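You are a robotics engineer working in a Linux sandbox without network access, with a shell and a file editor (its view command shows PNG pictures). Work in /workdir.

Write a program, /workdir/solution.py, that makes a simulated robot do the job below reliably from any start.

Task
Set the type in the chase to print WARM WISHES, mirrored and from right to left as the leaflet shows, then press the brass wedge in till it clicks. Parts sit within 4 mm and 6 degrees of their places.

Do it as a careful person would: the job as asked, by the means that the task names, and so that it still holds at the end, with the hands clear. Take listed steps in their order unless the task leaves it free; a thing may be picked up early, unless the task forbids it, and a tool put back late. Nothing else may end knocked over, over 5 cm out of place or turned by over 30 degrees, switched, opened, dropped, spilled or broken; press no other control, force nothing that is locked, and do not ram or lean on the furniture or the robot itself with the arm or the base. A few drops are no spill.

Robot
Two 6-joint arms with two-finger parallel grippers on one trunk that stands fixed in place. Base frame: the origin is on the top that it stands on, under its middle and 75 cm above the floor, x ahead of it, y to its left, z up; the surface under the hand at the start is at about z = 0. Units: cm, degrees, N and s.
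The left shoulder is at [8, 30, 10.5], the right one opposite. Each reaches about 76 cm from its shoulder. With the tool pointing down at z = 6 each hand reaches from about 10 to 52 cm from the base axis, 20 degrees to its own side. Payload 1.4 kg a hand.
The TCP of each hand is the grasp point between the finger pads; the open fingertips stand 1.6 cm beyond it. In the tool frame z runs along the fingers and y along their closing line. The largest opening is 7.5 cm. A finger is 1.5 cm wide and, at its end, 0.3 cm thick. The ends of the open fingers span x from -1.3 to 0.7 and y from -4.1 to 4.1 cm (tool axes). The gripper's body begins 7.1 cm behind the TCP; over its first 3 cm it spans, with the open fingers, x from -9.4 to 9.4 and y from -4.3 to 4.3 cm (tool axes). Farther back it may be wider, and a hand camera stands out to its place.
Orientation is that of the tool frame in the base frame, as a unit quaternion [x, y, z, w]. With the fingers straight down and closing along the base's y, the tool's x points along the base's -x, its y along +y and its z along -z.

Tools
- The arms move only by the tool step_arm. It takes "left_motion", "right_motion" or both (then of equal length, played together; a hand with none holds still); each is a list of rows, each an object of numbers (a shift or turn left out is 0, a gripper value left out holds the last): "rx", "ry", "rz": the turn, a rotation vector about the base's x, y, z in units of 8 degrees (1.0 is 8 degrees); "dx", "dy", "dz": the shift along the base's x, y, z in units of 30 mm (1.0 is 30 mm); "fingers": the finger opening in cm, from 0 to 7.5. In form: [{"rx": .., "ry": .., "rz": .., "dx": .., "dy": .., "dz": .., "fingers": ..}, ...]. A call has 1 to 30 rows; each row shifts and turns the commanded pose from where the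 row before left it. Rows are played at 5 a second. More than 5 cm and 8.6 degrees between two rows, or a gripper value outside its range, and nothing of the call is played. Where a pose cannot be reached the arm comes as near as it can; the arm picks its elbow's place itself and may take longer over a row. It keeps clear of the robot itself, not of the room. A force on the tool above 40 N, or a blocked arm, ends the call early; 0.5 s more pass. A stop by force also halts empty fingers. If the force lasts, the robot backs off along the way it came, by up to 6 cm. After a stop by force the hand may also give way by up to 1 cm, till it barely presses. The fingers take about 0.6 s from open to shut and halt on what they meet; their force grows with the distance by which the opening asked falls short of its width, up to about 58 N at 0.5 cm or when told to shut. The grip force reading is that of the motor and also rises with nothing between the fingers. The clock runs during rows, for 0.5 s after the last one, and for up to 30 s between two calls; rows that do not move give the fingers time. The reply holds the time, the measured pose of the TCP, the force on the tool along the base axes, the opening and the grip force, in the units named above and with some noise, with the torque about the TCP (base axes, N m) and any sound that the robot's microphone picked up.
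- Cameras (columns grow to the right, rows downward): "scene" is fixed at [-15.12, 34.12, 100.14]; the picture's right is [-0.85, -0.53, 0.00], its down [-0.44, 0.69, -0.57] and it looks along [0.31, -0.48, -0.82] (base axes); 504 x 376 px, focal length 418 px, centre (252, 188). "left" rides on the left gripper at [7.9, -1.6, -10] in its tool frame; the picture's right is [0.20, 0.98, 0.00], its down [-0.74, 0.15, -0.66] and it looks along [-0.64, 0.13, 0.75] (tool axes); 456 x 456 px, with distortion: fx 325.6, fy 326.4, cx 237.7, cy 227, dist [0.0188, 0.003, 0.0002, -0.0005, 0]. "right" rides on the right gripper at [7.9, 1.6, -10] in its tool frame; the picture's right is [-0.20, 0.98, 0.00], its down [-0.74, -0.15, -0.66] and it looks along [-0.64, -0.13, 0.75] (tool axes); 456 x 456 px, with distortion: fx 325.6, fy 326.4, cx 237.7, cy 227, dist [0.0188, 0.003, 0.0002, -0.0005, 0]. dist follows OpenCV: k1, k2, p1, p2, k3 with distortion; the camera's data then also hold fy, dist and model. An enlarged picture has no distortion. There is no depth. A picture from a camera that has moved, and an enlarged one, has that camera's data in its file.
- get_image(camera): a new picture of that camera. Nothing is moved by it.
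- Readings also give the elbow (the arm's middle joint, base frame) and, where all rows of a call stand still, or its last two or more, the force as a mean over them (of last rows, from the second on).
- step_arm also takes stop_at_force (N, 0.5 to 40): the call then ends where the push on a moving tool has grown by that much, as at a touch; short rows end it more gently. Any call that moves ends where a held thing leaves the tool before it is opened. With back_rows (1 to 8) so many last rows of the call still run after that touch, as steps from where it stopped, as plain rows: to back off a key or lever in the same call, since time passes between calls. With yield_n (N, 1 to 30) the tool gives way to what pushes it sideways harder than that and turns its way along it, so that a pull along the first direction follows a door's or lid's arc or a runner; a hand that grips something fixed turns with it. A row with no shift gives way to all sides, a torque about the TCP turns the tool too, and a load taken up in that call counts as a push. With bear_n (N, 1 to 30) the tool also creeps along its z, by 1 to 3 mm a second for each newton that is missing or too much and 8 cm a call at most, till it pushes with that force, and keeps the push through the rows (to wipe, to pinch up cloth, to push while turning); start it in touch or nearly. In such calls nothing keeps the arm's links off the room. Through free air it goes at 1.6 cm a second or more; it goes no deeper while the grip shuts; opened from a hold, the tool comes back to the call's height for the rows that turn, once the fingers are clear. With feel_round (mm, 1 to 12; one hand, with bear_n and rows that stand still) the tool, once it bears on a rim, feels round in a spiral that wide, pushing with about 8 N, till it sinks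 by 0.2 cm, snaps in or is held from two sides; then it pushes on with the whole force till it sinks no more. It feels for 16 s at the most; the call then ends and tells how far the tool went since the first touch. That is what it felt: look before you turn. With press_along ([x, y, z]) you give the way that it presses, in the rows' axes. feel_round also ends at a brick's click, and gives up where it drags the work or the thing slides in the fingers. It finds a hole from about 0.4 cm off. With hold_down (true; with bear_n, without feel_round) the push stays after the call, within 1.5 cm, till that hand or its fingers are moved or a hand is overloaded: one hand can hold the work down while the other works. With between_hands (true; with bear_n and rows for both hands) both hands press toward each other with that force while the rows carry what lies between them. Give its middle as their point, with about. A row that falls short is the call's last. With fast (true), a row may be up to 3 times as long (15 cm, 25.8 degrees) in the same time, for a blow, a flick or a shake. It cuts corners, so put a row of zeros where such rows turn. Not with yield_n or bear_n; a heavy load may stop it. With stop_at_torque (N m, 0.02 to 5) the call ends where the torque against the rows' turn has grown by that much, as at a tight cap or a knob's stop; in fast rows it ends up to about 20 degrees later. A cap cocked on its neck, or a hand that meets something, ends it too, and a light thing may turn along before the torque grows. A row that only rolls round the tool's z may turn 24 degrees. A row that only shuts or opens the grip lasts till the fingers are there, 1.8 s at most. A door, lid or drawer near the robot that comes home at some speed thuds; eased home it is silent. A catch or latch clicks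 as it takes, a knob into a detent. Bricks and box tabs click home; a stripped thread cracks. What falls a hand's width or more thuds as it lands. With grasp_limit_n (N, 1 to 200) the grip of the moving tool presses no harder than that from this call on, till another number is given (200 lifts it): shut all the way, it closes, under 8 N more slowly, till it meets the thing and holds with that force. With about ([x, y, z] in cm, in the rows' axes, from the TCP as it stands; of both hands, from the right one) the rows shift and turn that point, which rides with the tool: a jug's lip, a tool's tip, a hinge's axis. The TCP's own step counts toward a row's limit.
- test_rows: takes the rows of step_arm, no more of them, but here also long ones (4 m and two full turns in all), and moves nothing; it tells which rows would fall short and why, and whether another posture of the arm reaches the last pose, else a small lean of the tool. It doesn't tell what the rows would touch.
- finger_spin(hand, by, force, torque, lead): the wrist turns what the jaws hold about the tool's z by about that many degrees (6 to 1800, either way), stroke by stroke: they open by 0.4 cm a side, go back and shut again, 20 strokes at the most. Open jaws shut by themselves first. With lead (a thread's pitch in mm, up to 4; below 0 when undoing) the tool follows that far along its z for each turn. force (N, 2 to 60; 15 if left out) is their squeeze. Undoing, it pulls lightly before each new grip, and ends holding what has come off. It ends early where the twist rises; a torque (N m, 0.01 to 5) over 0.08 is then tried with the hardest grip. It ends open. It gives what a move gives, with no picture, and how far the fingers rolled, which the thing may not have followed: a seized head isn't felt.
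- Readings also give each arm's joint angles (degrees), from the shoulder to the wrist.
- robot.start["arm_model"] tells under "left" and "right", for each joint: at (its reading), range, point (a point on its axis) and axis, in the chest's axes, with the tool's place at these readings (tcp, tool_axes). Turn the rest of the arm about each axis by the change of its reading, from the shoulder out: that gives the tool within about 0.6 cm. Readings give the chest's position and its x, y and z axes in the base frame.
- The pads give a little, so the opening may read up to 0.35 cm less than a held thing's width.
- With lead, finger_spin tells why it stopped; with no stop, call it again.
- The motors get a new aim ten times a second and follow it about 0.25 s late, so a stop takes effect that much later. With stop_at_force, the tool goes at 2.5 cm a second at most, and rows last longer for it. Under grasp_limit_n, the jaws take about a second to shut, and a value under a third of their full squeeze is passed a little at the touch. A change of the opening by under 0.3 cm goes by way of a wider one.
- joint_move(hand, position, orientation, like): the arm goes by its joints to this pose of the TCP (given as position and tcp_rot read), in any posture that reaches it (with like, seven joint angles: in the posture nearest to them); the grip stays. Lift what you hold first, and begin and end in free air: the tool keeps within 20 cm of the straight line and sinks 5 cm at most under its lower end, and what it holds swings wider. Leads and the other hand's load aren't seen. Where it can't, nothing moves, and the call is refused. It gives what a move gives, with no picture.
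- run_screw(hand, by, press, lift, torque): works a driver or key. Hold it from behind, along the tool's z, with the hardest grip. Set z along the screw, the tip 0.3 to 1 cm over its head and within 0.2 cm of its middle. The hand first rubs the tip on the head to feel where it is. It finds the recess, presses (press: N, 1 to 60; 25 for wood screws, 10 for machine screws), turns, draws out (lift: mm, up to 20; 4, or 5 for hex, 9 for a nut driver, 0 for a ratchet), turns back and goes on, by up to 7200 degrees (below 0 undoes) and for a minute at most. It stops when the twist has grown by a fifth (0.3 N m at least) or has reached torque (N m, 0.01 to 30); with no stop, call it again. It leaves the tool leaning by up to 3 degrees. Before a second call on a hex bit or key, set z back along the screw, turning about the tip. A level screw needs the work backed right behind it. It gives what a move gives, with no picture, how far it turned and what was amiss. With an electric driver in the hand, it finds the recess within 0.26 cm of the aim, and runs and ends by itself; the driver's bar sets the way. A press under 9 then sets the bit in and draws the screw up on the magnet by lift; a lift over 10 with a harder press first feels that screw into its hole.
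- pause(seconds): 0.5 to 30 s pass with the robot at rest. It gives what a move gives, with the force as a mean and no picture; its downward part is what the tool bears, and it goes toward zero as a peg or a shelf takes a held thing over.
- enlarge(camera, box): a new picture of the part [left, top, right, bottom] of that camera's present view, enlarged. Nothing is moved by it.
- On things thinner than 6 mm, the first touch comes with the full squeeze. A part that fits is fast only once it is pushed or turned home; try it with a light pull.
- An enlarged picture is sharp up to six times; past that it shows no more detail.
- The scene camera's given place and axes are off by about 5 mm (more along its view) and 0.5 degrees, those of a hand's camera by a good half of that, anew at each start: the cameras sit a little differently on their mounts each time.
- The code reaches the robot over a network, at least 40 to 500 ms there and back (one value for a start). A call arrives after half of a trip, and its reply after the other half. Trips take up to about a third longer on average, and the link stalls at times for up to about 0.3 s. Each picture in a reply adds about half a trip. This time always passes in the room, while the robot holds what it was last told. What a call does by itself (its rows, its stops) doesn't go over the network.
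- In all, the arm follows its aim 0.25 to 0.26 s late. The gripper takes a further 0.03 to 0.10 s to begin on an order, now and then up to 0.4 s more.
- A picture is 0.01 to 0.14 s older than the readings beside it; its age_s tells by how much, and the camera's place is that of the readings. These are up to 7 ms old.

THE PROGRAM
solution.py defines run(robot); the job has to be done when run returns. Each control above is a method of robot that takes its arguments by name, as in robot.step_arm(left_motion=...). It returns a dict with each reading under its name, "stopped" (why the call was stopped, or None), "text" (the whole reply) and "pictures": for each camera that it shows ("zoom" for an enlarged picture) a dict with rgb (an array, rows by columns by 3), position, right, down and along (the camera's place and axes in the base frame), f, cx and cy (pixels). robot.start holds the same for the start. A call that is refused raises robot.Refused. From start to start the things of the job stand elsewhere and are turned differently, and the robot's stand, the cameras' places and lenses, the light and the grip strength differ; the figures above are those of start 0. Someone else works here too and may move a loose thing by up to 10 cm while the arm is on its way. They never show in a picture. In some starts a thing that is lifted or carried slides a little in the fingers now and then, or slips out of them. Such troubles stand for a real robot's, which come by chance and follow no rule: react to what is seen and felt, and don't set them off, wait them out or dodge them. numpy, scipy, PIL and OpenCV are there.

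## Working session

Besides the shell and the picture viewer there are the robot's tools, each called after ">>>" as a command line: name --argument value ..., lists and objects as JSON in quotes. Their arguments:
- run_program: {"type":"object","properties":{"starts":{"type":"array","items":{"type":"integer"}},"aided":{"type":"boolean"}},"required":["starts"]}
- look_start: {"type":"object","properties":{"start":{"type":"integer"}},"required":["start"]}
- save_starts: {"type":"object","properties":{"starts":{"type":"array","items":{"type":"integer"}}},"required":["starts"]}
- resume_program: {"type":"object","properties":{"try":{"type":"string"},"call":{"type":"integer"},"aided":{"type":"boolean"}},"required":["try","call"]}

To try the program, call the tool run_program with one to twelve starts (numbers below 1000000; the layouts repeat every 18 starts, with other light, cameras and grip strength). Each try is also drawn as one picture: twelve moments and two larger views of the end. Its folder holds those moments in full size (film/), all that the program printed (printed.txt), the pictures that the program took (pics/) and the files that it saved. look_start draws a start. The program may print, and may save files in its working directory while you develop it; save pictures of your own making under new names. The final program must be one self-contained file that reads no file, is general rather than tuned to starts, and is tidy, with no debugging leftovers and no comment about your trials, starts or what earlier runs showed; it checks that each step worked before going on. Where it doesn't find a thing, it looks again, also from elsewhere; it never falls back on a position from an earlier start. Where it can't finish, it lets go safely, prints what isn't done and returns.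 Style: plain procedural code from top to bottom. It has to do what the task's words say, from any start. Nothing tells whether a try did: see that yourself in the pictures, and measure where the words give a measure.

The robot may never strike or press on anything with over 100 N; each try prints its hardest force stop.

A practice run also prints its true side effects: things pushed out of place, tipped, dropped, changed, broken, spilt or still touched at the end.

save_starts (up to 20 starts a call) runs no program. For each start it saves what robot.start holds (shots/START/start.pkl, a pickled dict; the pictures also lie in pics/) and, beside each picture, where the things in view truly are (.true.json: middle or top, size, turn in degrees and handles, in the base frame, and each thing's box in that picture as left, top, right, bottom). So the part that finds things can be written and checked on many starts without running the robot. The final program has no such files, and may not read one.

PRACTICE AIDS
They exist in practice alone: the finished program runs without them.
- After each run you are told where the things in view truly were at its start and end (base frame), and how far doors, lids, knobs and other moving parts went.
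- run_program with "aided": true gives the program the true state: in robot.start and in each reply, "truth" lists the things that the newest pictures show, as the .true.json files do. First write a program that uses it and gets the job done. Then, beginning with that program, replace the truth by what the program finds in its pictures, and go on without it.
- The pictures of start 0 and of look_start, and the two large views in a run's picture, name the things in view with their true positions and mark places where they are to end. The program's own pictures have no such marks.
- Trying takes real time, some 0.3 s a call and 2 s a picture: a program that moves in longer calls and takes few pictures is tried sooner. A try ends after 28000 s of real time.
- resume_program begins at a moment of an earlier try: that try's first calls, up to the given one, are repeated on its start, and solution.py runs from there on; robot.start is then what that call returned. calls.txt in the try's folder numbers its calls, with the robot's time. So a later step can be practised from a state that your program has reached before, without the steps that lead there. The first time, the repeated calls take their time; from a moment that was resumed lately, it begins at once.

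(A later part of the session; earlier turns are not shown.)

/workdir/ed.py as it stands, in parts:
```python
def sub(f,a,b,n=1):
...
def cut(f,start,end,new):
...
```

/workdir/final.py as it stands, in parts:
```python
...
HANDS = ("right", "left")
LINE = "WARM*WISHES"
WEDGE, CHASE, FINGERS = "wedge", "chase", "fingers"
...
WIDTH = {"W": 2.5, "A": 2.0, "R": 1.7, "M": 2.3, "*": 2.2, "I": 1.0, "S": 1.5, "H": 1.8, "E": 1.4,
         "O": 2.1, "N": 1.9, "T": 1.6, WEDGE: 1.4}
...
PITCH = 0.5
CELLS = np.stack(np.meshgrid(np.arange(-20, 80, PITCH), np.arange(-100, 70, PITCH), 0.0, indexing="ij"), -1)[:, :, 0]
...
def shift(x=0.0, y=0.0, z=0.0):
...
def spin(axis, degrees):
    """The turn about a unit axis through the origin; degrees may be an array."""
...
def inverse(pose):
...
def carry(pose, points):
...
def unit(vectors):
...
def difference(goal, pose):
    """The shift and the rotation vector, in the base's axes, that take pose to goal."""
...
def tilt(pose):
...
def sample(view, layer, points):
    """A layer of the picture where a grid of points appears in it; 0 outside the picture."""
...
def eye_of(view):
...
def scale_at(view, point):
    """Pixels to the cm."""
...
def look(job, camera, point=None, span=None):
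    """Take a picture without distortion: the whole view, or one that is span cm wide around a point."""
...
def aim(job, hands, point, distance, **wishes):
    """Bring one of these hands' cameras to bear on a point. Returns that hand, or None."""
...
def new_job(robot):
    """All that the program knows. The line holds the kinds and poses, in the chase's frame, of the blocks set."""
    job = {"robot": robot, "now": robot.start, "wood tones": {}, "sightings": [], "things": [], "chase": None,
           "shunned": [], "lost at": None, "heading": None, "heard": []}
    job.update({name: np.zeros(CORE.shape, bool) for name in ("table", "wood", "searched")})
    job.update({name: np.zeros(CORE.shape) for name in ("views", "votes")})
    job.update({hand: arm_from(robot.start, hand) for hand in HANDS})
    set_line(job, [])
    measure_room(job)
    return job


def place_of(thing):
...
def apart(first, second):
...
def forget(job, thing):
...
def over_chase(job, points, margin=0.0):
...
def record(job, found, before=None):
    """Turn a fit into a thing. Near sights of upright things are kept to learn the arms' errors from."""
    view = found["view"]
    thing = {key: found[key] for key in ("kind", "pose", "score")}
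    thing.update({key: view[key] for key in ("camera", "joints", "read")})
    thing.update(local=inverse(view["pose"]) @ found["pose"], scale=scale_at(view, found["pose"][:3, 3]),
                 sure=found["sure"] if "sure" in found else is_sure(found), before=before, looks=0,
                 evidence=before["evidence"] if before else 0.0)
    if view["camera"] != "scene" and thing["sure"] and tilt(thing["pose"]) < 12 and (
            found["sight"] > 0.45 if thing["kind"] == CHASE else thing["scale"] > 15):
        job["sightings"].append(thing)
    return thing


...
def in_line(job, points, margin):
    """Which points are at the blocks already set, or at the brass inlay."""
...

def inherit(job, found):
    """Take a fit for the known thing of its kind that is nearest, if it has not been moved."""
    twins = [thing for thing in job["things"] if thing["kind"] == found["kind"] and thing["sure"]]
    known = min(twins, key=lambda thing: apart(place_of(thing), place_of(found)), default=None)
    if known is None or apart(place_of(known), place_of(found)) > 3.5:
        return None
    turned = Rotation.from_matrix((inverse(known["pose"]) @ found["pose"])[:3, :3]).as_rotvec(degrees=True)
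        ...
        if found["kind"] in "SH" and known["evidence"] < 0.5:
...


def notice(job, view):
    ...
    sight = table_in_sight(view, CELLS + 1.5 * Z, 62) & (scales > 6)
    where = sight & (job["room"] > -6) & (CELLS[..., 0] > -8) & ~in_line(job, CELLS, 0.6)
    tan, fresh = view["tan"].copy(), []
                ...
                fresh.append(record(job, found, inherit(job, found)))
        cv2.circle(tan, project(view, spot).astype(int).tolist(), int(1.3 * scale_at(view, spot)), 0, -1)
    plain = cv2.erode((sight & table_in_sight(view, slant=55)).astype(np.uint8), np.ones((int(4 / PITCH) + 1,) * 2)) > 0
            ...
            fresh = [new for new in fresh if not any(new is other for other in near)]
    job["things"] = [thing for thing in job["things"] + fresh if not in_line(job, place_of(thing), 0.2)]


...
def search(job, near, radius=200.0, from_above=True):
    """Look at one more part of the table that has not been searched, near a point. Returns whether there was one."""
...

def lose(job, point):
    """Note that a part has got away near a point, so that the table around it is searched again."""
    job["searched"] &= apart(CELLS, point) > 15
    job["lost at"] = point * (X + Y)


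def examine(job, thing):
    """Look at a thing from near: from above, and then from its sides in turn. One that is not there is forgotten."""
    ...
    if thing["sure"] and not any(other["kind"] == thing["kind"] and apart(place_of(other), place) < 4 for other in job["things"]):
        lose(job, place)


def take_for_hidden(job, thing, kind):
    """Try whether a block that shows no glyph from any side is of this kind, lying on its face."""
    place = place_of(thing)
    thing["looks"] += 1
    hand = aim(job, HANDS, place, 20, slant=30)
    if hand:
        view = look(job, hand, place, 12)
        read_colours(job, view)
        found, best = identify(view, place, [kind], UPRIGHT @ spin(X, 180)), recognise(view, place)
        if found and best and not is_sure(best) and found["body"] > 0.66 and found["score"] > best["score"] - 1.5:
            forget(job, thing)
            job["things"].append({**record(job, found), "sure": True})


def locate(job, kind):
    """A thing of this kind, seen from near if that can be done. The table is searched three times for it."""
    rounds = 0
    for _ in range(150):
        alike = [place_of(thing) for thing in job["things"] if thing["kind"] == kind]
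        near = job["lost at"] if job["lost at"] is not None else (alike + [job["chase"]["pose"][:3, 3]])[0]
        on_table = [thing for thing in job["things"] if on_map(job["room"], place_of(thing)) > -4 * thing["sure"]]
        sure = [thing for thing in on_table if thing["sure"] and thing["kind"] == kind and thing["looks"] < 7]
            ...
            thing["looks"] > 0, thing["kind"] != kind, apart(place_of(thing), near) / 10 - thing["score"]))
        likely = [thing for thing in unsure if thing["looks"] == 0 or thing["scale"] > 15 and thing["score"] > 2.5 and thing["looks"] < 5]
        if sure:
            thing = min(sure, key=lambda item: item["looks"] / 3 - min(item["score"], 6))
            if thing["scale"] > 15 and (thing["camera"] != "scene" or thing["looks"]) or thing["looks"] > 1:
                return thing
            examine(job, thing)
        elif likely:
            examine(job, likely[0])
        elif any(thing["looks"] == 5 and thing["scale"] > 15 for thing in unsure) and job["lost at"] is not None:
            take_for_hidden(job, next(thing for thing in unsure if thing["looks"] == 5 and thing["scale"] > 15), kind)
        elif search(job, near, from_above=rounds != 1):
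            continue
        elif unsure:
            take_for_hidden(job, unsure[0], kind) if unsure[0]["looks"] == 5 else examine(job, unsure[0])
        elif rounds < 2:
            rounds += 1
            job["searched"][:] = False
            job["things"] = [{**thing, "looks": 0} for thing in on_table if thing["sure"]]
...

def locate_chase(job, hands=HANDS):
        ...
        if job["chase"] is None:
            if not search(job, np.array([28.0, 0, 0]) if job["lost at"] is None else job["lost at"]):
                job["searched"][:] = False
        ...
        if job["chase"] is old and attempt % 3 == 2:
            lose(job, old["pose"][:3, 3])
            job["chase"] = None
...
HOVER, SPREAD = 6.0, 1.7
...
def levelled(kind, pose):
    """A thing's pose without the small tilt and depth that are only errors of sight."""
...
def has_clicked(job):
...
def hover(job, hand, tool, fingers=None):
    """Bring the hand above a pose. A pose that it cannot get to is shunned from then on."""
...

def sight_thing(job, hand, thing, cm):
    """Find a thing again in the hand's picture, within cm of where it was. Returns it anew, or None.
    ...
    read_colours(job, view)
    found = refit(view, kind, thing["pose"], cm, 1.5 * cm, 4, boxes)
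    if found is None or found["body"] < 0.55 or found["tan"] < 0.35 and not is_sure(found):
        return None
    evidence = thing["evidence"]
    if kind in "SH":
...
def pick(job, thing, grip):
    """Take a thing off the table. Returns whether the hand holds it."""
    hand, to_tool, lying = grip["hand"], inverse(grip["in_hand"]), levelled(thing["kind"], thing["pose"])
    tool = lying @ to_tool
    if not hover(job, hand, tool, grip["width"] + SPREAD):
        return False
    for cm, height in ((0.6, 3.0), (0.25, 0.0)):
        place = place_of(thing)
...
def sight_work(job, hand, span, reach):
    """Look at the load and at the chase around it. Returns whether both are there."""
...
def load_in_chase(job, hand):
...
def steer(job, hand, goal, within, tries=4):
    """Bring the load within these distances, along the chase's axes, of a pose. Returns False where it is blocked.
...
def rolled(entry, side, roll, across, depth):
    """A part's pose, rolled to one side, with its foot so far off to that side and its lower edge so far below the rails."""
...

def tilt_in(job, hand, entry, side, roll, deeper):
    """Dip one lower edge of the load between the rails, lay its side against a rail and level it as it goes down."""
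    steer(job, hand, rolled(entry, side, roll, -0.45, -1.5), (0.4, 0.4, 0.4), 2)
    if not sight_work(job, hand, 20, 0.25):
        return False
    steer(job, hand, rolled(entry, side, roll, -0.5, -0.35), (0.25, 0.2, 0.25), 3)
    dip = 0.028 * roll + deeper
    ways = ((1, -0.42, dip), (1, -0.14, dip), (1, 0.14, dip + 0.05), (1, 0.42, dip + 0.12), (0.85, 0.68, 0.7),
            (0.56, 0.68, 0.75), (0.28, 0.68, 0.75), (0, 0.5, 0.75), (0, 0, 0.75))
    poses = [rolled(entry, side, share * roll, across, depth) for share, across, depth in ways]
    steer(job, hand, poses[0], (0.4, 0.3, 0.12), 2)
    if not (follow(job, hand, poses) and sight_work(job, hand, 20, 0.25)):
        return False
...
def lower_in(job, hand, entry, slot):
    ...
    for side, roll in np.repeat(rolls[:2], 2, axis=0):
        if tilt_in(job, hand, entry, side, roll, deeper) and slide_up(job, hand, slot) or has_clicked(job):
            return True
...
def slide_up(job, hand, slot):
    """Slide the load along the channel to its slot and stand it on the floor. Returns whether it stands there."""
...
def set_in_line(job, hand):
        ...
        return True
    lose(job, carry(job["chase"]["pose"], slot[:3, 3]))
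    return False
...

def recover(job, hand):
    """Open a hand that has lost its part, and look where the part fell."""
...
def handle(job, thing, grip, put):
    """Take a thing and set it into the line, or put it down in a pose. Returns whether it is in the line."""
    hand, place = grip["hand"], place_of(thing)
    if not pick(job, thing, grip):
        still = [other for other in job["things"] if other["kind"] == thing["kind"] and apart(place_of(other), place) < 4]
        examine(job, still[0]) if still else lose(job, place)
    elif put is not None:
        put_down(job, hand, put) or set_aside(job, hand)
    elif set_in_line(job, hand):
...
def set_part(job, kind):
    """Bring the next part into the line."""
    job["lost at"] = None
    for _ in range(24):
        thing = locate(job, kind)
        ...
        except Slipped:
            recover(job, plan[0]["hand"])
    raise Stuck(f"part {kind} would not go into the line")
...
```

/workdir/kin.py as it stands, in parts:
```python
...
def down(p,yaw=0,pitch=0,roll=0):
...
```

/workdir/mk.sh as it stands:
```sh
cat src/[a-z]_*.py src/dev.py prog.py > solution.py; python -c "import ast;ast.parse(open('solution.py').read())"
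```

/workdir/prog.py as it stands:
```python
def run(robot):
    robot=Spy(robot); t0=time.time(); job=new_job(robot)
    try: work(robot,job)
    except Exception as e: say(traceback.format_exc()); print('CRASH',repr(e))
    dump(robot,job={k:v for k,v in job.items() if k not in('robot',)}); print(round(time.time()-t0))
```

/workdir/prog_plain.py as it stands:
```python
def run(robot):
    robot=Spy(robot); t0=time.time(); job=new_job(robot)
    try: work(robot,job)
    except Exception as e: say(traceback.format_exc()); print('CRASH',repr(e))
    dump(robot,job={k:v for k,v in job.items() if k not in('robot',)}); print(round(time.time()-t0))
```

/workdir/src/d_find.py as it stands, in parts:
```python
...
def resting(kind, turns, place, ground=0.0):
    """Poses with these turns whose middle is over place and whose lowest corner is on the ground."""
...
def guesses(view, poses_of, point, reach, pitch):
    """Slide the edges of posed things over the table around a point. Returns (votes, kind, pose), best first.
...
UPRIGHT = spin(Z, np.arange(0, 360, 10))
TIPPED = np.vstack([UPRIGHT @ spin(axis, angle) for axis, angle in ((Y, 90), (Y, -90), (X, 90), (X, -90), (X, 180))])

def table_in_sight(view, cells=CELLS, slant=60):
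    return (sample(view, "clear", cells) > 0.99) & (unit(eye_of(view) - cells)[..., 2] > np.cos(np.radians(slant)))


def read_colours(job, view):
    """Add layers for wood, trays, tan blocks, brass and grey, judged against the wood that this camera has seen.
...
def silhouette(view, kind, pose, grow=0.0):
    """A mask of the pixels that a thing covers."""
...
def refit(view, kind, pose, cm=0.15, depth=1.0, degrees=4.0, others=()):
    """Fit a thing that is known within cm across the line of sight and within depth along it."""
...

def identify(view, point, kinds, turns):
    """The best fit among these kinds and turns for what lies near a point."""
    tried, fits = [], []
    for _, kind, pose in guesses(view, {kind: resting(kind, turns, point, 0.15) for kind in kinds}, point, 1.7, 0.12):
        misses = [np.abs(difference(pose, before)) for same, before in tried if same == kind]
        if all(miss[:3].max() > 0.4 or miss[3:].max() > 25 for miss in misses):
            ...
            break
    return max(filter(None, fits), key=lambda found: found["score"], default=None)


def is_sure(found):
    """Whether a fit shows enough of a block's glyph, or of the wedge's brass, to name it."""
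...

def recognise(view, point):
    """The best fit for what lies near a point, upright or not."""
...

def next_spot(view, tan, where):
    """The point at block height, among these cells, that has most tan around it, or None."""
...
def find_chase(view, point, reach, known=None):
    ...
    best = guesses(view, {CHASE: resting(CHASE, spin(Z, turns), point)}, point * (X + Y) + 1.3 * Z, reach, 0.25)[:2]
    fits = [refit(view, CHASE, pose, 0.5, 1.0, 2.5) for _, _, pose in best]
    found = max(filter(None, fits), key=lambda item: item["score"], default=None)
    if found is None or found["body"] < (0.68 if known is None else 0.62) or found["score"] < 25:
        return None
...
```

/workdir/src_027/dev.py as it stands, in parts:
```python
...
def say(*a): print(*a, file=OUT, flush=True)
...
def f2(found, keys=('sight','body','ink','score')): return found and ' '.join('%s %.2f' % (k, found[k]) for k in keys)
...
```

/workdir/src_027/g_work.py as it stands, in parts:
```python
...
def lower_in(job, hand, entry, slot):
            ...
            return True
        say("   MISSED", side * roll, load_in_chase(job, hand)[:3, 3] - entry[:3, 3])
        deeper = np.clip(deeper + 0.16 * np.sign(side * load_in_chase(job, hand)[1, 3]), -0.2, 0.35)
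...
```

```bash
cd /workdir && cat src/f_plan.py; cat src/a_head.py
```

```text
# ---------------------------------------------------------------- choosing grips and places

FACES = np.array([np.eye(4), spin(Y, 90), spin(Y, -90), spin(X, 90), spin(X, -90), spin(X, 180)])
TURNS_TO_GO = (0, 1, 1, 1, 1, 2)
LEANS = (0, 14, -12, 26, -24, 36, -31, 43)
HOVER, SPREAD = 6.0, 1.7


def face_of(pose):
    """Which of the six ways to lie is nearest to a pose; 0 is upright."""
    return int(np.argmax(FACES[:, 2, :3] @ pose[2, :3]))


def levelled(kind, pose):
    """A thing's pose without the small tilt and depth that are only errors of sight."""
    up = pose[:3, :3] @ FACES[face_of(pose), 2, :3]
    if up[2] < np.cos(np.radians(9)):
        return pose
    turn = offset(np.r_[0, 0, 0, np.degrees(np.cross(up, Z))]) @ pose
    flat = resting(kind, turn, middle_of(kind, pose))
    return raised(flat, max(0.0, (middle_of(kind, pose) - middle_of(kind, flat))[2]))


def grips_on(kind, face):
    """The ways to grip a thing that lies on a face.

    A grip for the line closes across the block's depth, stays above the rails and off the block before it.
    """
    grips = []
    for quarter, lean in product(range(4), LEANS):
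        stand = resting(kind, spin(Z, 90 * quarter) @ FACES[face], np.zeros(3))
        long, thick, high = np.abs(stand[:3, :3]) @ np.minimum(SHAPES[kind]["size"], WEDGE_TOP if kind == WEDGE else [9, 9, BODY])
        tool = spin(Y, 180 - lean)
        finger = carry(tool, FINGER_EDGE)[:, ::2]
        tip = high - (1.45 if kind == WEDGE else 0.85) if face == 0 else max(0.3, high / 2 - 0.5)
        place = np.array([0, tip - finger[:, 1].min()])
        pad, low = (cv2.intersectConvexConvex(np.float32(finger + place), np.float32(ring(9, top, 0)[:, :2]))[1][:, 0]
                    for top in (high, BODY))
        place[0] = -(pad[:, 0].mean() if face == 0 else finger[1:4:2, 0].mean())
        for_line = face == 0 and quarter % 2 == 0
        if for_line:
            place[0] -= stand[0, 0] * max(0, ((low[:, 0] + place[0]) * stand[0, 0]).max() - long / 2 + 0.1)
        area = cv2.intersectConvexConvex(np.float32(finger + place), np.float32(ring(long / 2, high, 0)[:, :2]))[0]
        if area > 0.4:
            tool = shift(place[0], 0, place[1]) @ tool
            flipped = face_of(spin(Y, 90 * np.sign(lean)) @ stand) if abs(lean) > 30 else face
            grips.append({"kind": kind, "in_hand": inverse(tool) @ stand, "width": thick, "lean": lean, "face": face,
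                          "flipped": flipped if TURNS_TO_GO[flipped] < TURNS_TO_GO[face] else None,
                          "for_line": for_line, "loose": False, "cost": abs(lean) / 20 + 4 * max(0, 1 - area)})
    return grips


def obstacles(job, point, but=None):
    """The boxes of all that lies near a point."""
    things = [(thing["kind"], thing["pose"]) for thing in job["things"] if thing is not but and (thing["sure"] or thing["scale"] > 15)]
    things = [(kind, levelled(kind, pose)) for kind, pose in things if apart(pose[:3, 3], point).min() < 18]
    return [box for kind, pose in things + [(CHASE, job["chase"]["pose"])] for box in boxes_of(kind, pose)]


def reach_cost(job, hand, tools, width, boxes, lift=0.0):
    """How awkward it is to bring the hand down to each of these poses; infinite where it cannot be done."""
    arm, cost = job[hand], np.full(len(tools), np.inf)
    gaps = table_gap(job, hand, raised(tools, lift), width, boxes)
    good = np.flatnonzero((gaps > 0.02) & (carry(tools, FINGER_EDGE)[..., 2].min(1) > 0.15)
                          & (apart(tools[:, :3, 3], arm["points"][0]) < 68))
    cost[good] = 2 * np.clip(0.6 - gaps[good], 0, 1)
    for height in (0, HOVER):
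        if len(good):
            joints, spare = joints_for(arm, raised(tools[good], height))
            room = room_gap(job, hand, joints, width, other_arm=False)
            cost[good] += np.clip(14 - spare, 0, 14) / 6 + np.clip(3 - room, 0, 3) ** 2 / 4 + 6 * np.clip(1.2 - room, 0, 1)
            cost[good[(spare < 3) | (room < 0.2)]] = np.inf
            good = good[np.isfinite(cost[good])]
    for shunned_hand, tool in job["shunned"]:
        alike = (np.abs(tools[:, :3, 3] - tool[:3, 3]).max(1) < 2) & (np.abs(tools - tool)[:, :3, :3].max((1, 2)) < 0.15)
        cost[alike] += 10 * (shunned_hand == hand)
    return cost


def line_end(job):
    """Where the line would end if it were tight."""
    return CHANNEL[0] - sum(WIDTH[kind] for kind, _ in job["line"])


def next_slot(job, kind):
    """Where the next part goes, in the chase's frame."""
    return shift(line_end(job) - WIDTH[kind] / 2 - EASE[len(job["line"])], 0, FLOOR)


def entry_of(kind, slot):
    """Where a part goes down between the rails: clear of the part before it and of the far end."""
    behind = slot[0, 3] - WIDTH[kind] / 2 + CHANNEL[0]
    return shift(0.08 if kind == WEDGE else -min(1.2, behind / 2)) @ slot


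def line_grips(job, kind):
    """The grips with which a part can be set into its slot, each with its hand, its slot and its cost."""
    slot, options = next_slot(job, kind), [grip for grip in grips_on(kind, 0) if grip["for_line"]]
    pose, grips = job["chase"]["pose"] @ entry_of(kind, slot), []
    tools = np.array([pose @ inverse(grip["in_hand"]) for grip in options])
    for hand in HANDS:
        costs = reach_cost(job, hand, tools, DEPTH + 0.8, obstacles(job, pose[:3, 3]), 0.35)
        grips += [{**grip, "hand": hand, "slot": slot, "cost": grip["cost"] + cost + max(0, abs(grip["lean"]) - 26) / 2.5}
                  for grip, cost in zip(options, costs) if cost < np.inf]
    if kind in EITHER_WAY:
        grips += [{**grip, "in_hand": grip["in_hand"] @ spin(Z, 180), "slot": slot @ spin(Z, 180)} for grip in grips]
    return grips


def any_grips(kind, face):
    return [{**grip, "hand": hand} for hand in HANDS for grip in grips_on(kind, face)]


def loose_grips(job, kind, pose, boxes):
    """The best few grips from above that are not square to a thing, for one that lies askew or close to a wall."""
    yaw, lean, roll, higher = np.array(list(product(range(0, 360, 12), LEANS, (0, 18, -18, 30, -30), (-0.6, -0.1, 0.4)))).T
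    tools, size = spin(Z, yaw) @ spin(Y, 180 - lean) @ spin(X, roll), SHAPES[kind]["size"]
    across, slope = np.abs(tools[:, :3, 1] @ pose[:3, :3]), np.abs(tools[:, 2, 1])
    widths = np.ceil(across @ size * 2) / 2 - 0.9
    finger, middle = carry(tools, FINGER_EDGE), middle_of(kind, pose)
    tips = np.maximum(middle[2] + higher, 0.3 + slope * (widths + SPREAD) / 2)
    tools[:, :3, 3] = (middle - finger[:, 1:4:2].mean(1)) * (X + Y) + (tips - finger[..., 2].min(1))[:, None] * Z
    overlap = middle[2] + np.abs(pose[2, :3]) @ size / 2 - tips - slope * size[across.argmax(1)] / 2
    own = 5 + np.degrees(np.arccos(across.max(1).clip(0, 1))) / 6 + np.abs(lean) / 20 + 3 * np.clip(1.5 - overlap, 0, 2)
    grips = []
    for hand, width in product(HANDS, np.unique(widths)):
        alike = np.flatnonzero((widths == width) & (overlap > 0.45))
        costs = own[alike] + reach_cost(job, hand, tools[alike], width + SPREAD, boxes)
        grips += [(cost, {"kind": kind, "hand": hand, "in_hand": inverse(tools[index]) @ pose, "width": width,
                          "lean": lean[index], "flipped": None, "loose": True, "cost": own[index]})
                  for cost, index in zip(costs, alike) if cost < np.inf]
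    return [grip for _, grip in sorted(grips, key=lambda item: item[0])[:8]]


def grip_costs(job, grips, poses, boxes):
    """For each grip and each pose of the thing, the cost of holding it so."""
    return np.array([grip["cost"] + reach_cost(job, grip["hand"], poses @ inverse(grip["in_hand"]), grip["width"] + SPREAD, boxes)
                     for grip in grips]).reshape(len(grips), len(poses))


def free_spots(job, near):
    """Points on bare wood with room around them, the ones nearest to a point first."""
    bare = cv2.distanceTransform(job["wood"].astype(np.uint8), cv2.DIST_L2, 5) * PITCH
    free = (bare > 2.5) & (job["room"] > 8) & ~over_chase(job, CELLS, 4.5)
    for thing in job["things"]:
        free &= apart(CELLS, place_of(thing)) > 6.5
    reach = [apart(CELLS, job[hand]["points"][0]) for hand in HANDS]
    cost = apart(CELLS, near) + 2 * np.abs(np.minimum(*reach) - 31) + np.clip(np.maximum(*reach) - 45, 0, 12)
    cost[~free] = np.inf
    spots = []
    while len(spots) < 12 and cost.min() < np.inf:
        spots.append(CELLS[np.unravel_index(cost.argmin(), cost.shape)])
        cost[apart(CELLS, spots[-1]) < 5] = np.inf
    return np.array(spots)


def plan_move(job, thing):
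    """The next move for a thing as (grip, pose to put it down in), or None. The pose is None for the line.

    A thing that cannot go into the line at once is put where it lies better, and turned toward upright.
    """
    kind = thing["kind"]
    pose, place = levelled(kind, thing["pose"]), place_of(thing)
    face, boxes = face_of(pose), obstacles(job, place, thing)
    to_line = line_grips(job, kind)
    best = np.inf, None
    if face == 0 and to_line:
        costs = grip_costs(job, to_line, pose[None], boxes)[:, 0]
        if costs.min() < np.inf:
            best = costs.min() - 4, (to_line[costs.argmin()], None)
        if best[0] < min(grip["cost"] for grip in to_line):
            return best[1]
    grips = any_grips(kind, face)
    costs = grip_costs(job, grips, pose[None], boxes)[:, 0]
    if costs.min() > 9:
        grips += loose_grips(job, kind, pose, boxes)
        costs = grip_costs(job, grips, pose[None], boxes)[:, 0]
    spots = free_spots(job, (place + job["chase"]["pose"][:3, 3]) / 2)
    if not len(spots):
        return best[1]
    spots = np.repeat(spots, 12, axis=0)
    turns, boxes = spin(Z, np.arange(len(spots)) * 30.0), obstacles(job, spots, thing)
    onward = {}
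    for rank, index in enumerate(np.argsort(costs)[:np.isfinite(costs).sum()]):
        grip = grips[index]
        ends = [(face, 0)] * (rank < 8) + [(grip["flipped"], short) for short in (0, 7, 13, 19) if grip["flipped"] is not None]
        for end, short in ends:
            if end not in onward:
                useful = to_line if end == 0 else [item for item in any_grips(kind, end) if item["flipped"] is not None]
                later = grip_costs(job, useful, resting(kind, turns @ FACES[end], spots), boxes)
                onward[end] = 25 * TURNS_TO_GO[end] + later.min(0, initial=15)
            lag = spin(grip["in_hand"][1, :3], -short * np.sign(grip["lean"]))
            puts = resting(kind, turns @ (pose if grip["loose"] else FACES[end] @ lag), spots)
            total = (costs[index] + short / 3 + onward[end] + np.arange(len(spots)) / 150
                     + grip_costs(job, [grip], puts, boxes)[0])
            if total.min() < best[0]:
                best = total.min(), (grip, puts[total.argmin()])
    return best[1]

"""Set WARM * WISHES in the type chase, mirrored from the START end, and press the wedge home.

Lengths are in cm, angles in degrees unless a name says otherwise. A pose is a 4 x 4 matrix.
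A block's frame has its origin under its middle, x to the right of its mirrored glyph and y to the
glyph's top. The chase's frame has its origin under its middle, x toward START and y like a set block.
"""
from itertools import product

import cv2
import numpy as np
from scipy.optimize import least_squares
from scipy.spatial.transform import Rotation

HANDS = ("right", "left")
LINE = "WARM*WISHES"
WEDGE, CHASE, FINGERS = "wedge", "chase", "fingers"
EITHER_WAY = ("I", "*", WEDGE)
X, Y, Z = np.eye(3)

# Blocks: widths, and the glyphs' outlines (holes after a slash) in tenths of a mm.
WIDTH = {"W": 2.5, "A": 2.0, "R": 1.7, "M": 2.3, "*": 2.2, "I": 1.0, "S": 1.5, "H": 1.8, "E": 1.4,
         "O": 2.1, "N": 1.9, "T": 1.6, WEDGE: 1.4}
DEPTH, BODY, FACE, DRAFT = 2.6, 2.1, 2.3, 0.02
WEDGE_TOP, WEDGE_RINGS = 3.2, ((0.96, 2.55, 0.0), (1.36, 2.55, 0.85), (1.36, 2.55, 3.18))
GLYPHS = {
    "W": "-105 100 -65 -100 -27 -100 0 50 27 -100 65 -100 105 100 73 100 46 -55 18 100 -18 100 -46 -55 -73 100",
    "A": "-21 100 -80 -100 -46 -100 -31 -48 31 -48 46 -100 80 -100 21 100 / 0 66 24 -17 -24 -17",
    "R": "-23 100 -45 85 -57 62 -57 28 -49 0 -27 -17 -65 -100 -32 -100 2 -25 34 -25 34 -100 65 -100 65 100"
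         " / -13 69 34 69 34 7 -11 8 -26 23 -26 54",
    "M": "-95 100 -95 -100 -61 -100 -61 49 -14 -100 14 -100 61 49 61 -100 95 -100 95 100 44 100 0 -44 -44 100",
    "*": "15 -9 41 -9 58 -27 80 -21 99 0 80 21 58 27 41 9",
    "I": "-19 100 -19 -100 19 -100 19 100",
    "S": "-21 100 -44 84 -51 52 -26 47 -20 63 -11 71 9 72 23 61 23 45 16 27 -17 16 -42 5 -54 -24 -54 -55"
         " -46 -83 -23 -100 21 -100 46 -80 55 -47 30 -39 24 -59 8 -67 -14 -68 -29 -54 -27 -31 -14 -18"
         " 17 -9 41 7 49 35 48 62 40 85 18 100",
    "H": "-70 100 -70 -100 -36 -100 -36 -14 36 -14 36 -100 70 -100 70 100 36 100 36 20 -36 20 -36 100",
    "E": "-45 100 -45 70 25 70 25 17 -40 17 -40 -14 25 -14 25 -70 -50 -70 -50 -100 50 -100 50 100",
    "O": "-27 100 -66 73 -85 25 -85 -25 -66 -73 -27 -100 27 -100 66 -73 85 -25 85 25 66 73 27 100"
         " / -16 67 16 67 41 46 52 0 41 -46 16 -67 -16 -67 -41 -46 -52 0 -41 46",
    "N": "74 100 32 100 -42 -50 -42 100 -74 100 -74 -100 -32 -100 42 50 42 -100 74 -100",
    "T": "-59 100 -59 70 -14 70 -14 -100 14 -100 14 70 59 70 59 100",
}

# The chase: half sizes of plate, rails and channel, and the heights of the channel's floor and the rails.
PLATE, RAILS, CHANNEL = (12.8, 3.95), (12.34, 2.36), (11.15, 1.36)
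FLOOR, RAIL_TOP = 0.8, 1.8
INLAY = -11.75

# For each part: how far from tight it is set, so that the play in the line is shared out, and the last push along the
# channel that brings it into touch with the part before it or, for the wedge, with the far end.
EASE = (0.0,) * 9 + (0.13, 0.22, 0.45)
NUDGE = (0.35,) * 9 + (0.0, 0.0, -0.35)

# The sides and the rolls with which a part is tilted in between the rails.
ROLLS = np.array([(1, 17.0), (-1, 17.0), (1, 12.0), (-1, 12.0)])

# The gripper as balls in the tool frame: x, y (for a finger, outward from its pad), z and radius.
FINGER_BALLS = np.array([
    [0.3, 0.12, 1.35, 0.25], [-0.5, 0.12, 1.35, 0.25], [0.25, 0.18, 0.7, 0.36], [-0.9, 0.18, 0.7, 0.36],
    [0.15, 0.25, -0.2, 0.48], [-1.45, 0.25, -0.2, 0.48], [0.0, 0.5, -1.6, 0.7], [-2.4, 0.5, -1.6, 0.7],
    [-0.1, 0.9, -3.6, 1.0], [-3.7, 0.9, -3.3, 1.0], [-0.3, 1.3, -6.0, 1.4], [-5.6, 1.3, -5.3, 1.3],
    [-8.3, 1.3, -6.2, 1.4]])
PALM_BALLS = np.array([
    [-0.6, -3.4, -7.5, 1.5], [-0.6, 3.4, -7.5, 1.5], [-8.2, -3.4, -7.5, 1.5], [-8.2, 3.4, -7.5, 1.5],
    [-7.6, 0, -9.5, 2.3], [-4.4, 0, -11.5, 3.2], [-4.4, 0, -16.4, 3.6]])
MAST_BALLS = np.array([[0, 0, 2, 5.2], [0, 0, 6.5, 4.0], [-15, -4, 65, 5], [-15, 4, 65, 5]]
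                      + [[0.32 * (4 - z), 0, z, 2.9] for z in range(10, 62, 3)])
FINGER_EDGE = np.array([[-2.97, 0, -1.46], [-0.67, 0, 1.55], [0.46, 0, 1.57], [0.58, 0.22, 1.51], [0.6, 0.61, -0.77]])
TIP, WIDE_OPEN = 1.6, 7.5
FOOT_PLATE, CAMERA_BALL = np.array([2.2, 9.1, 4.45]), 19

# The map of the table: its cells, and the space between the arms that is taken to be free of tall things.
PITCH = 0.5
CELLS = np.stack(np.meshgrid(np.arange(-20, 80, PITCH), np.arange(-100, 70, PITCH), 0.0, indexing="ij"), -1)[:, :, 0]
CORE = (CELLS[..., 0] < 38) & (np.abs(CELLS[..., 1]) < 40)
LEAFLET_LEAN, TRAY_RIM = 0.27, 0.8


class Stuck(Exception):
    """The job cannot go on."""


class Slipped(Exception):
    """A part has left the fingers."""


# ---------------------------------------------------------------- poses

def frame(turn=None, place=(0, 0, 0)):
    turn = np.eye(3) if turn is None else np.asarray(turn)
    pose = np.zeros(turn.shape[:-2] + (4, 4))
    pose[..., :3, :3], pose[..., :3, 3], pose[..., 3, 3] = turn, place, 1
    return pose


def shift(x=0.0, y=0.0, z=0.0):
    return frame(None, (x, y, z))


def spin(axis, degrees):
    """The turn about a unit axis through the origin; degrees may be an array."""
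    angle = np.radians(degrees)[..., None, None]
    cross = np.cross(np.eye(3), axis)
    return frame(np.eye(3) + np.sin(angle) * cross + (1 - np.cos(angle)) * (cross @ cross))


def inverse(pose):
    return np.linalg.inv(pose)


def carry(pose, points):
    return np.asarray(points) @ np.swapaxes(pose[..., :3, :3], -1, -2) + (
        pose[..., None, :3, 3] if pose.ndim > 2 else pose[:3, 3])


def unit(vectors):
    return vectors / (np.linalg.norm(vectors, axis=-1, keepdims=True) + 1e-12)


def difference(goal, pose):
    """The shift and the rotation vector, in the base's axes, that take pose to goal."""
    turn = Rotation.from_matrix(goal[:3, :3] @ pose[:3, :3].T).as_rotvec(degrees=True)
    return np.r_[goal[:3, 3] - pose[:3, 3], turn]


def offset(step):
    return frame(Rotation.from_rotvec(step[3:], degrees=True).as_matrix(), step[:3])


def raised(pose, height):
    return shift(z=height) @ pose


def heading(pose):
    return np.degrees(np.arctan2(pose[1, 0], pose[0, 0]))


def tilt(pose):
    return np.degrees(np.arccos(np.clip(pose[2, 2], -1, 1)))


def pointing_down(place, yaw=0.0, lean=0.0):
    """A tool pose. At yaw 0 the camera is on the robot's side; a positive lean tips the hand toward it."""
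    return shift(*place) @ spin(Z, yaw) @ spin(Y, 180.0 - lean)
```

```bash
cd /workdir && rm -rf src_029 && cp -r src src_029 && cat ed.py && cat > e1.py <<'EOF'
from ed import *
# 1. lost places per kind
sub("e_know", '"shunned": [], "lost at": None,', '"shunned": [], "lost": {},')
sub("e_know", '''def lose(job, point):
    """Note that a part has got away near a point, so that the table around it is searched again."""
    job["searched"] &= apart(CELLS, point) > 15
    job["lost at"] = point * (X + Y)
''', '''def lose(job, kind, point):
    """Note that a part has got away near a point, so that the table around it is searched again."""
    job["searched"] &= apart(CELLS, point) > 15
    job["lost"][kind] = point * (X + Y)
''')
sub("e_know", "        lose(job, place)\n", '        lose(job, thing["kind"], place)\n')
sub("e_know", '''        near = job["lost at"] if job["lost at"] is not None else (alike + [job["chase"]["pose"][:3, 3]])[0]
''', '''        near = job["lost"].get(kind, (alike + [job["chase"]["pose"][:3, 3]])[0])
''')
sub("e_know", '''np.array([28.0, 0, 0]) if job["lost at"] is None else job["lost at"]''', '''job["lost"].get(CHASE, 28 * X)''')
sub("e_know", 'lose(job, old["pose"][:3, 3])', 'lose(job, CHASE, old["pose"][:3, 3])')
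sub("g_work", 'lose(job, carry(job["chase"]["pose"], slot[:3, 3]))', 'lose(job, kind, carry(job["chase"]["pose"], slot[:3, 3]))')
sub("h_run", 'lose(job, carry(job["chase"]["pose"], slot[:3, 3]))', 'lose(job, WEDGE, carry(job["chase"]["pose"], slot[:3, 3]))')
sub("h_run", "def recover(job, hand):", "def recover(job, hand, kind):")
sub("h_run", "    lose(job, place)\n    inspect", "    lose(job, kind, place)\n    inspect")
sub("h_run", 'recover(job, plan[0]["hand"])', 'recover(job, plan[0]["hand"], kind)')
sub("h_run", '''    job["lost at"] = None
    for _ in range(24):''', '''    for _ in range(40):''')

# 2. locate
cut("e_know", '''        likely = [thing for thing in unsure if thing["looks"] == 0''', '''        elif search(job, near''',
'''        likely = [thing for thing in unsure if thing["looks"] == 0 or thing["scale"] > 15 and thing["score"] > 2.5 and thing["looks"] < 5]
        blank = [thing for thing in unsure if thing["looks"] == 5 and thing["scale"] > 15]
        in_the_way = [thing for thing in sure + unsure if over_chase(job, place_of(thing)) and (thing["sure"] or thing["looks"] < 3)]
        if in_the_way and kind in job["lost"]:
            sure, likely = ([thing for thing in in_the_way if thing["sure"] == way] for way in (True, False))
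        if sure:
            thing = min(sure, key=lambda item: item["looks"] / 3 - min(item["score"], 6))
            if thing["scale"] > 15 and (thing["camera"] != "scene" or thing["looks"]) or thing["looks"] > 1:
                return thing
            say("   examine", kind, place_of(thing), thing["score"], thing["scale"])
            examine(job, thing)
        elif likely:
            say("   examine unsure", likely[0]["kind"], place_of(likely[0]), likely[0]["score"], likely[0]["looks"])
            examine(job, likely[0])
        elif blank and kind in job["lost"]:
            take_for_hidden(job, blank[0], kind)
''')

# 3. askew
sub("d_find", '''

def table_in_sight(''', '''TILTS = spin(X, np.degrees(np.arccos(np.linspace(0.996, -0.996, 240)))) @ spin(Z, 137.5 * np.arange(240))
ASKEW = np.vstack([spin(Z, turn) @ TILTS for turn in range(0, 360, 12)])


def table_in_sight(''')
sub("d_find", '''def identify(view, point, kinds, turns):
    """The best fit among these kinds and turns for what lies near a point."""
    tried, fits = [], []
    for _, kind, pose in guesses(view, {kind: resting(kind, turns, point, 0.15) for kind in kinds}, point, 1.7, 0.12):
''', '''def best_of(fits):
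    return max(filter(None, fits), key=lambda found: found["score"], default=None)


def identify(view, point, kinds, turns, higher=0.0):
    """The best fit among these kinds and turns for what lies near a point, on the table or so much higher."""
    ray = point - eye_of(view)
    point, tried, fits = point + higher * ray / ray[2], [], []
    for _, kind, pose in guesses(view, {kind: resting(kind, turns, point, higher + 0.15) for kind in kinds}, point, 1.7, 0.12):
''')
sub("d_find", '''    return max(filter(None, fits), key=lambda found: found["score"], default=None)


def is_sure''', '''    return best_of(fits)


def is_sure''')
cut("d_find", "def recognise(view, point):", "def next_spot(", '''def recognise(view, point, fallen=()):
    """The best fit for what lies near a point, upright or not. The kinds that have fallen may lie askew on something."""
    found = identify(view, point, WIDTH, UPRIGHT)
    if is_sure(found) and found["kind"] != WEDGE:
        return found
    if found and found["brass"] > 0.4:
        found = best_of([found, identify(view, point, [WEDGE], UPRIGHT), identify(view, point, [WEDGE], TIPPED)])
    else:
        found = best_of([found, identify(view, point, [*sorted(set(LINE)), WEDGE], TIPPED)])
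    if fallen and (not is_sure(found) or found["kind"] == WEDGE):
        askew = best_of(identify(view, point, fallen, ASKEW, higher) for higher in (0.35, 2.35))
        if askew and (found is None or askew["score"] > found["score"] + 1):
            return askew
    return found


''')
sub("d_find", '''    fits = [refit(view, CHASE, pose, 0.5, 1.0, 2.5) for _, _, pose in best]
    found = max(filter(None, fits), key=lambda item: item["score"], default=None)
''', '''    found = best_of(refit(view, CHASE, pose, 0.5, 1.0, 2.5) for _, _, pose in best)
''')
sub("e_know", '''def inherit(job, found):''', '''def is_loose(job, found):
    return not in_line(job, place_of(found), 0.2) or found["kind"] == WEDGE and found["sure"]


def fallen_near(job, view, point):
    """The parts still to be set that got away near a point, if the picture is near enough to find them askew."""
    if view["camera"] == "scene" or scale_at(view, point) < 11:
        return []
    return [kind for kind in sorted({*LINE[len(job["line"]):], WEDGE} & set(job["lost"])) if apart(job["lost"][kind], point) < 15]


def inherit(job, found):''')
cut("e_know", '''    where = sight & (job["room"] > -6)''', '''        cv2.circle(tan,''', '''    brass = cv2.GaussianBlur(sample(view, "brass", CELLS + 1.5 * Z), (0, 0), 0.9 / PITCH) > 0.3
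    where = sight & (job["room"] > -6) & (CELLS[..., 0] > -8) & (~in_line(job, CELLS, 0.6) | brass & (WEDGE in job["lost"]))
    tan, fresh = view["tan"].copy(), []
    for _ in range(20):
        spot = next_spot(view, tan, where)
        if spot is None:
            break
        found = recognise(view, spot, fallen_near(job, view, spot))
        if found and (is_sure(found) or found["body"] > 0.66 and found["tan"] > 0.6):
            tan[silhouette(view, found["kind"], found["pose"], 0.4)] = 0
            found["sure"] = is_sure(found)
            if is_loose(job, found) and all(apart(place_of(found), place_of(new)) > 1 for new in fresh):
                fresh.append(record(job, found, inherit(job, found)))
''')
sub("e_know", '''if not in_line(job, place_of(thing), 0.2)]''', '''if is_loose(job, thing)]''')
sub("e_know", '''found["sight"] > 0.45 if thing["kind"] == CHASE else thing["scale"] > 15):''',
   '''found["sight"] > 0.45 if thing["kind"] == CHASE else thing["scale"] > 15 and not over_chase(job, place_of(thing))):''')
sub("f_plan", "    if face == 0 and to_line:", "    if tilt(pose) < 12 and to_line:")

# 4. hidden glyph
cut("e_know", "def take_for_hidden(", "def locate(", '''def take_for_hidden(job, thing, kind):
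    """Try whether a block that shows no glyph from any side is of this kind, lying on its face or else on a side."""
    place = place_of(thing)
    thing["looks"] += 1
    hand = aim(job, HANDS, place, 20, slant=30)
    if hand:
        view = look(job, hand, place, 12)
        read_colours(job, view)
        on_face, found = (identify(view, place, [kind], turns) for turns in (UPRIGHT @ spin(X, 180), TIPPED))
        if on_face and (found is None or on_face["score"] > found["score"] - 1.5):
            found = on_face
        best = recognise(view, place)
        say("   hidden", f2(found, ("sight", "body", "score", "tan")), f2(best))
        if found and best and not is_sure(best) and found["body"] > 0.66 and found["score"] > best["score"] - 1.5:
            forget(job, thing)
            job["things"].append({**record(job, found), "sure": True})


''')

# 5. sight_thing, hover
sub("g_work", '''def sight_thing(job, hand, thing, cm):''', '''def find_again(view, thing, cm, boxes):
    """Fit a thing that should be within cm of where it was. One that is farther off must show plainly. Returns the fit, or None."""
    kind, place = thing["kind"], place_of(thing)
    found = refit(view, kind, thing["pose"], cm, 1.5 * cm, 4, boxes)
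    say("   sight", kind, f2(found, ("sight", "body", "ink", "like", "score", "tan", "brass")), found and difference(found["pose"], thing["pose"]))
    if is_sure(found) or found and (found["body"] > 0.55 and found["tan"] > 0.35 or found["like"] > 0.8 and found["ink"] > 0.7):
        return found
    if cm < 0.5:
        return None
    ray = unit(place - eye_of(view))
    poses = np.array([shift(*depth * ray) @ thing["pose"] @ spin(Z, turn) for depth, turn in product(range(-2, 3), (-8, 0, 8))])
    found = best_of(refit(view, kind, pose) for _, _, pose in guesses(view, {kind: poses}, place, 2.2, 0.12)[:3])
    say("   sight wider", kind, f2(found, ("sight", "body", "ink", "like", "score", "tan", "brass")), found and difference(found["pose"], thing["pose"]))
    return found if is_sure(found) else None


def sight_thing(job, hand, thing, cm):''')
cut("g_work", '''    found = refit(view, kind, thing["pose"], cm, 1.5 * cm, 4, boxes)
    say("   sight", kind, f2(found, ("sight", "body", "ink", "like", "score", "tan", "brass")), found and difference(found["pose"], thing["pose"]))
    if found is None or found["body"] < 0.55''', '''    evidence = thing["evidence"]''', '''    found = find_again(view, thing, cm, boxes)
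    if found is None:
        return None
''')
sub("g_work", '''    """Take a thing off the table. Returns whether the hand holds it."""''', '''    """Take a thing that the hand hovers over. Returns whether the hand holds it."""''')
sub("g_work", '''    if not hover(job, hand, tool, grip["width"] + SPREAD):
        return False
    for cm, height''', '''    for cm, height''')
sub("h_run", '''    hand, place = grip["hand"], place_of(thing)
    if not pick(job, thing, grip):
        say("   pick failed")
        still = [other for other in job["things"] if other["kind"] == thing["kind"] and apart(place_of(other), place) < 4]
        examine(job, still[0]) if still else lose(job, place)
''', '''    hand, kind, place = grip["hand"], thing["kind"], place_of(thing)
    if not hover(job, hand, levelled(kind, thing["pose"]) @ inverse(grip["in_hand"]), grip["width"] + SPREAD):
        return False
    if not pick(job, thing, grip):
        say("   pick failed")
        still = [other for other in job["things"] if other["kind"] == kind and apart(place_of(other), place) < 4]
        examine(job, still[0]) if still else lose(job, kind, place)
''')

# 6. something in the way above the rails
cut("g_work", "def tilt_in(", "    dip = 0.028", '''def tilt_in(job, hand, entry, side, roll, deeper):
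    """Dip one lower edge of the load between the rails, lay its side against a rail and level it as it goes down."""
''')
cut("g_work", '''        if tilt_in(job, hand, entry, side, roll, deeper) and slide_up''', '''        say("   MISSED"''', '''        steer(job, hand, rolled(entry, side, roll, -0.45, -1.5), (0.4, 0.4, 0.4), 2)
        if sight_work(job, hand, 20, 0.25):
            close = rolled(entry, side, roll, -0.5, -0.35)
            steer(job, hand, close, (0.25, 0.2, 0.25), 3)
            if load_in_chase(job, hand)[2, 3] > close[2, 3] + 0.7:
                say("   IN THE WAY", difference(load_in_chase(job, hand), close))
                break
            if tilt_in(job, hand, entry, side, roll, deeper) and slide_up(job, hand, slot) or has_clicked(job):
                return True
''')
EOF
python e1.py && grep -n "lost at" src/*.py prog*.py off.py; cp prog_plain.py prog.py; sh mk.sh; python -c "import solution"; cat off.py | head -70
```

```text
def sub(f,a,b,n=1):
    s=open('/workdir/src/'+f).read(); assert s.count(a)>=1,(f,a); assert n!=1 or s.count(a)==1,(f,a,s.count(a)); open('/workdir/src/'+f,'w').write(s.replace(a,b))
def cut(f,start,end,new):
    s=open('/workdir/src/'+f).read(); i=s.index(start); j=s.index(end,i+1) if end else len(s); open('/workdir/src/'+f,'w').write(s[:i]+new+s[j:])
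import pickle,glob,time,sys,os
for _f in sorted(glob.glob('/workdir/src/[a-z]_*.py')): exec(compile(open(_f).read(),_f,'exec'))
from mont import mont
np.set_printoptions(precision=2, suppress=True, linewidth=200)
def load(run):
    d=pickle.load(open((glob.glob(f'/workdir/runs/{run}/log.pkl')+glob.glob(f'/workdir/runs/{run}*/log.pkl'))[0],'rb'))
    for l in d['log']:
        for p in (l.get('out',{}).get('pictures') or {}).values():
            if p['rgb'].ndim<3: p['rgb']=cv2.imdecode(p['rgb'],1)
    return d
def kind_of(name):
    if name.startswith('letter'): return name.split()[1].upper()
    return {'snowflake block':'*','brass wedge':WEDGE,'type chase':CHASE}.get(name)
class Fake:
    def __init__(s,start): s.start=start
def job_of(start):
    if 'new_job' in globals(): return new_job(Fake(start))
    job={'robot':Fake(start),'now':start}
    for h in HANDS: job[h]=arm_from(start,h)
    return job
def view_in(job,l):
    job['now']=l['read']; p=list(l['out']['pictures'].values())[0]
    v=view_of(job,l['args']['camera'],p); v['rgb']=p['rgb']; v['n']=l['n']; v['truth']=l['out'].get('truth'); return v
def views(run):
    d=load(run); job=job_of(d['start'])
    return job,[view_in(job,l) for l in d['log'] if l['out'].get('pictures')]
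RUNS=['009_start%d'%s for s in (20,33,22,23,25,31,35,28)]
def show(ims,cols,size=None): cv2.imwrite('/workdir/pics/a.png',mont([i[...,::-1] if i.ndim==3 else i for i in ims],cols,size))

def draw(im,view,kind,pose,col,k=1,others=()):
    P,H,seen=(x[0] for x in edges_seen(kind,pose[None],eye_of(view)))
    for o,lo,hi in others: seen&=~hidden(carry(inverse(o),P),carry(inverse(o),eye_of(view)),[(lo,hi)])
    seen&=sample(view,'clear',P[None])[0]>.99
    for p,h in zip(P[seen],H[seen]):
        a,b=(((project(view,p+s*h*.45)+.5)*k-.5)*16 for s in(1,-1)); cv2.line(im,a.astype(int).tolist(),b.astype(int).tolist(),col,1,cv2.LINE_AA,4)
def bright(rgb,k=1):
    im=(255*(rgb/255.)**.6).astype(np.uint8); return cv2.resize(im,None,fx=k,fy=k,interpolation=cv2.INTER_CUBIC)Traceback (most recent call last):
  File "/workdir/e1.py", line 3, in <module>
    sub("e_know", '"shunned": [], "lost at": None,', '"shunned": [], "lost": {},')
    ~~~^^^^^^^^^^^^^^^^^^^^^^^^^^^^^^^^^^^^^^^^^^^^^^^^^^^^^^^^^^^^^^^^^^^^^^^^^^^
  File "/workdir/ed.py", line 2, in sub
    s=open('/workdir/src/'+f).read(); assert s.count(a)>=1,(f,a); assert n!=1 or s.count(a)==1,(f,a,s.count(a)); open('/workdir/src/'+f,'w').write(s.replace(a,b))
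      ~~~~^^^^^^^^^^^^^^^^^^^
FileNotFoundError: [Errno 2] No such file or directory: '/workdir/src/e_know'
```

```bash
cd /workdir && sed -i -E 's/\("([a-h]_[a-z]+)",/("\1.py",/' e1.py && python e1.py && grep -n "lost at" src/*.py prog*.py off.py; sh mk.sh; python -c "import solution"; diff <(cat src_029/[a-z]_*.py) <(cat src/[a-z]_*.py) | grep -c '^[<>]'; cat src/dev.py; cat prog_plain.py; cat prog_drop.py
```

```text
149

# ======== development only
import pickle, time, traceback, sys
np.set_printoptions(precision=2, suppress=True, linewidth=200)
LOG = []
OUT = open('out.txt', 'w')
def say(*a): print(*a, file=OUT, flush=True)
class Spy:
    def __init__(s, r): s.r = r; s.start = r.start; s.Refused = r.Refused; s.n = 0; s.last = r.start; s.truth = r.start.get('truth')
    def __getattr__(s, name):
        def call(**k):
            out = getattr(s.r, name)(**k); s.n += 1
            if out.get('pictures'): s.truth = out.get('truth')
            if 'clock' in out and 'right_position' in out: s.last = out
            LOG.append(dict(n=s.n, call=name, args=k, out=out, read={a: b for a, b in s.last.items() if a != 'pictures'}))
            if out.get('stopped') or name != 'test_rows' and any(w in out['text'] for w in ('reach', 'heard', 'short')):
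                say('   #', s.n, name, out.get('stopped'), [l for l in out['text'].split('\n') if any(w in l for w in ('reach', 'heard', 'short'))])
            return out
        return call
def dump(robot, **k):
    for l in LOG:
        for p in (l['out'].get('pictures') or {}).values(): p['rgb'] = cv2.imencode('.jpg', p['rgb'], [cv2.IMWRITE_JPEG_QUALITY, 96, cv2.IMWRITE_JPEG_SAMPLING_FACTOR, cv2.IMWRITE_JPEG_SAMPLING_FACTOR_444])[1]
    pickle.dump(dict(start=robot.start, log=LOG, fits=FITS, lines=LINES, **k), open('log.pkl', 'wb'))
def truth(job, name=None):
    t = job['robot'].truth or []
    t = t['things'] if isinstance(t, dict) else t
    return [x for x in t if name is None or name in x['name']]
def kind_of(name):
    if name.startswith('letter'): return name.split()[1].upper()
    return {'snowflake block':'*','brass wedge':WEDGE,'type chase':CHASE}.get(name)
def true_line(job):
    c = truth(job, 'chase')
    if not c: return 'no truth'
    c = c[0]; inv = inverse(shift(*c['centre']) @ spin(Z, c['yaw']) @ shift(z=-0.9)); out = f"chase {c['centre']} {c['yaw']}: "
    for x in truth(job):
        p = carry(inv, np.array(x['centre'])); k = kind_of(x['name'])
        if k and k != CHASE and abs(p[0]) < 13 and abs(p[1]) < 4: out += f" {k}({p[0]:.1f},{p[1]:.1f},{p[2]:.1f},y{(x['yaw']-c['yaw']+180)%360-180:.0f},t{x['tilt']})"
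    return out
FITS = []
_fit = fit
def fit(view, kind, pose, spread, axes, others=(), faint=0.04):
    r = _fit(view, kind, pose, spread, axes, others, faint)
    if sys._getframe(1).f_code.co_name.startswith(('sight','seat')) or sys._getframe(2).f_code.co_name.startswith('sight'):
        inv = inverse(view['pose'])
        FITS.append(dict(n=max(l['n'] for l in LOG if l['out'].get('pictures')), kind=kind, cam=view['pose'], prior=pose, spread=spread, axes=axes, others=others, res=r and {k: v for k, v in r.items() if k != 'view'}))
    return r
def f2(found, keys=('sight','body','ink','score')): return found and ' '.join('%s %.2f' % (k, found[k]) for k in keys)
_set_line = set_line
LINES = []
def set_line(job, line): LINES.append((len(LOG), line)); _set_line(job, line)

def true_turn(job, kind, pose):
    c=[x for x in truth(job) if kind_of(x['name'])==kind and apart(np.array(x['centre']),pose[:3,3])<2.5]
    return c and 'true %d tilt %s'%((c[0]['yaw']-heading(pose)+90)%360-90, c[0]['tilt'])
def run(robot):
    robot=Spy(robot); t0=time.time(); job=new_job(robot)
    try: work(robot,job)
    except Exception as e: say(traceback.format_exc()); print('CRASH',repr(e))
    dump(robot,job={k:v for k,v in job.items() if k not in('robot',)}); print(round(time.time()-t0))
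_play = play
DROPS = {}
def play(job, hand, steps, fingers=None, **options):
    held = job[hand]["held"]
    caller = sys._getframe(1).f_code.co_name
    if held and caller == 'travel' and len(steps) > 2:
        key = len(job["line"])
        if DROPS.get(key, 0) > 0 and RNG.random() < 0.8:
            DROPS[key] -= 1
            k = int(RNG.integers(1, min(len(steps), 28) + 1))
            _play(job, hand, steps[:k - 1], fingers, **options) if k > 1 else None
            say("   DROP", held["kind"], load_in_chase(job, hand)[:3, 3])
            rows = rows_of([steps[k - 1], np.zeros(6)]); rows[0]["fingers"] = held["width"] + 0.7
            job["robot"].step_arm(**{hand + "_motion": rows})
            return _play(job, hand, np.zeros((3, 6)), 0)
    return _play(job, hand, steps, fingers, **options)

def run(robot):
    global RNG
    RNG = np.random.default_rng(int(abs(robot.start["right_position"][2]) * 1000))
    DROPS.update({11: 2, int(RNG.integers(0, 4)): 1, int(RNG.integers(4, 11)): 1})
    robot=Spy(robot); t0=time.time(); job=new_job(robot)
    try: work(robot,job)
    except Exception as e: say(traceback.format_exc()); print('CRASH',repr(e))
    dump(robot,job={k:v for k,v in job.items() if k not in('robot',)}); print(round(time.time()-t0))
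```

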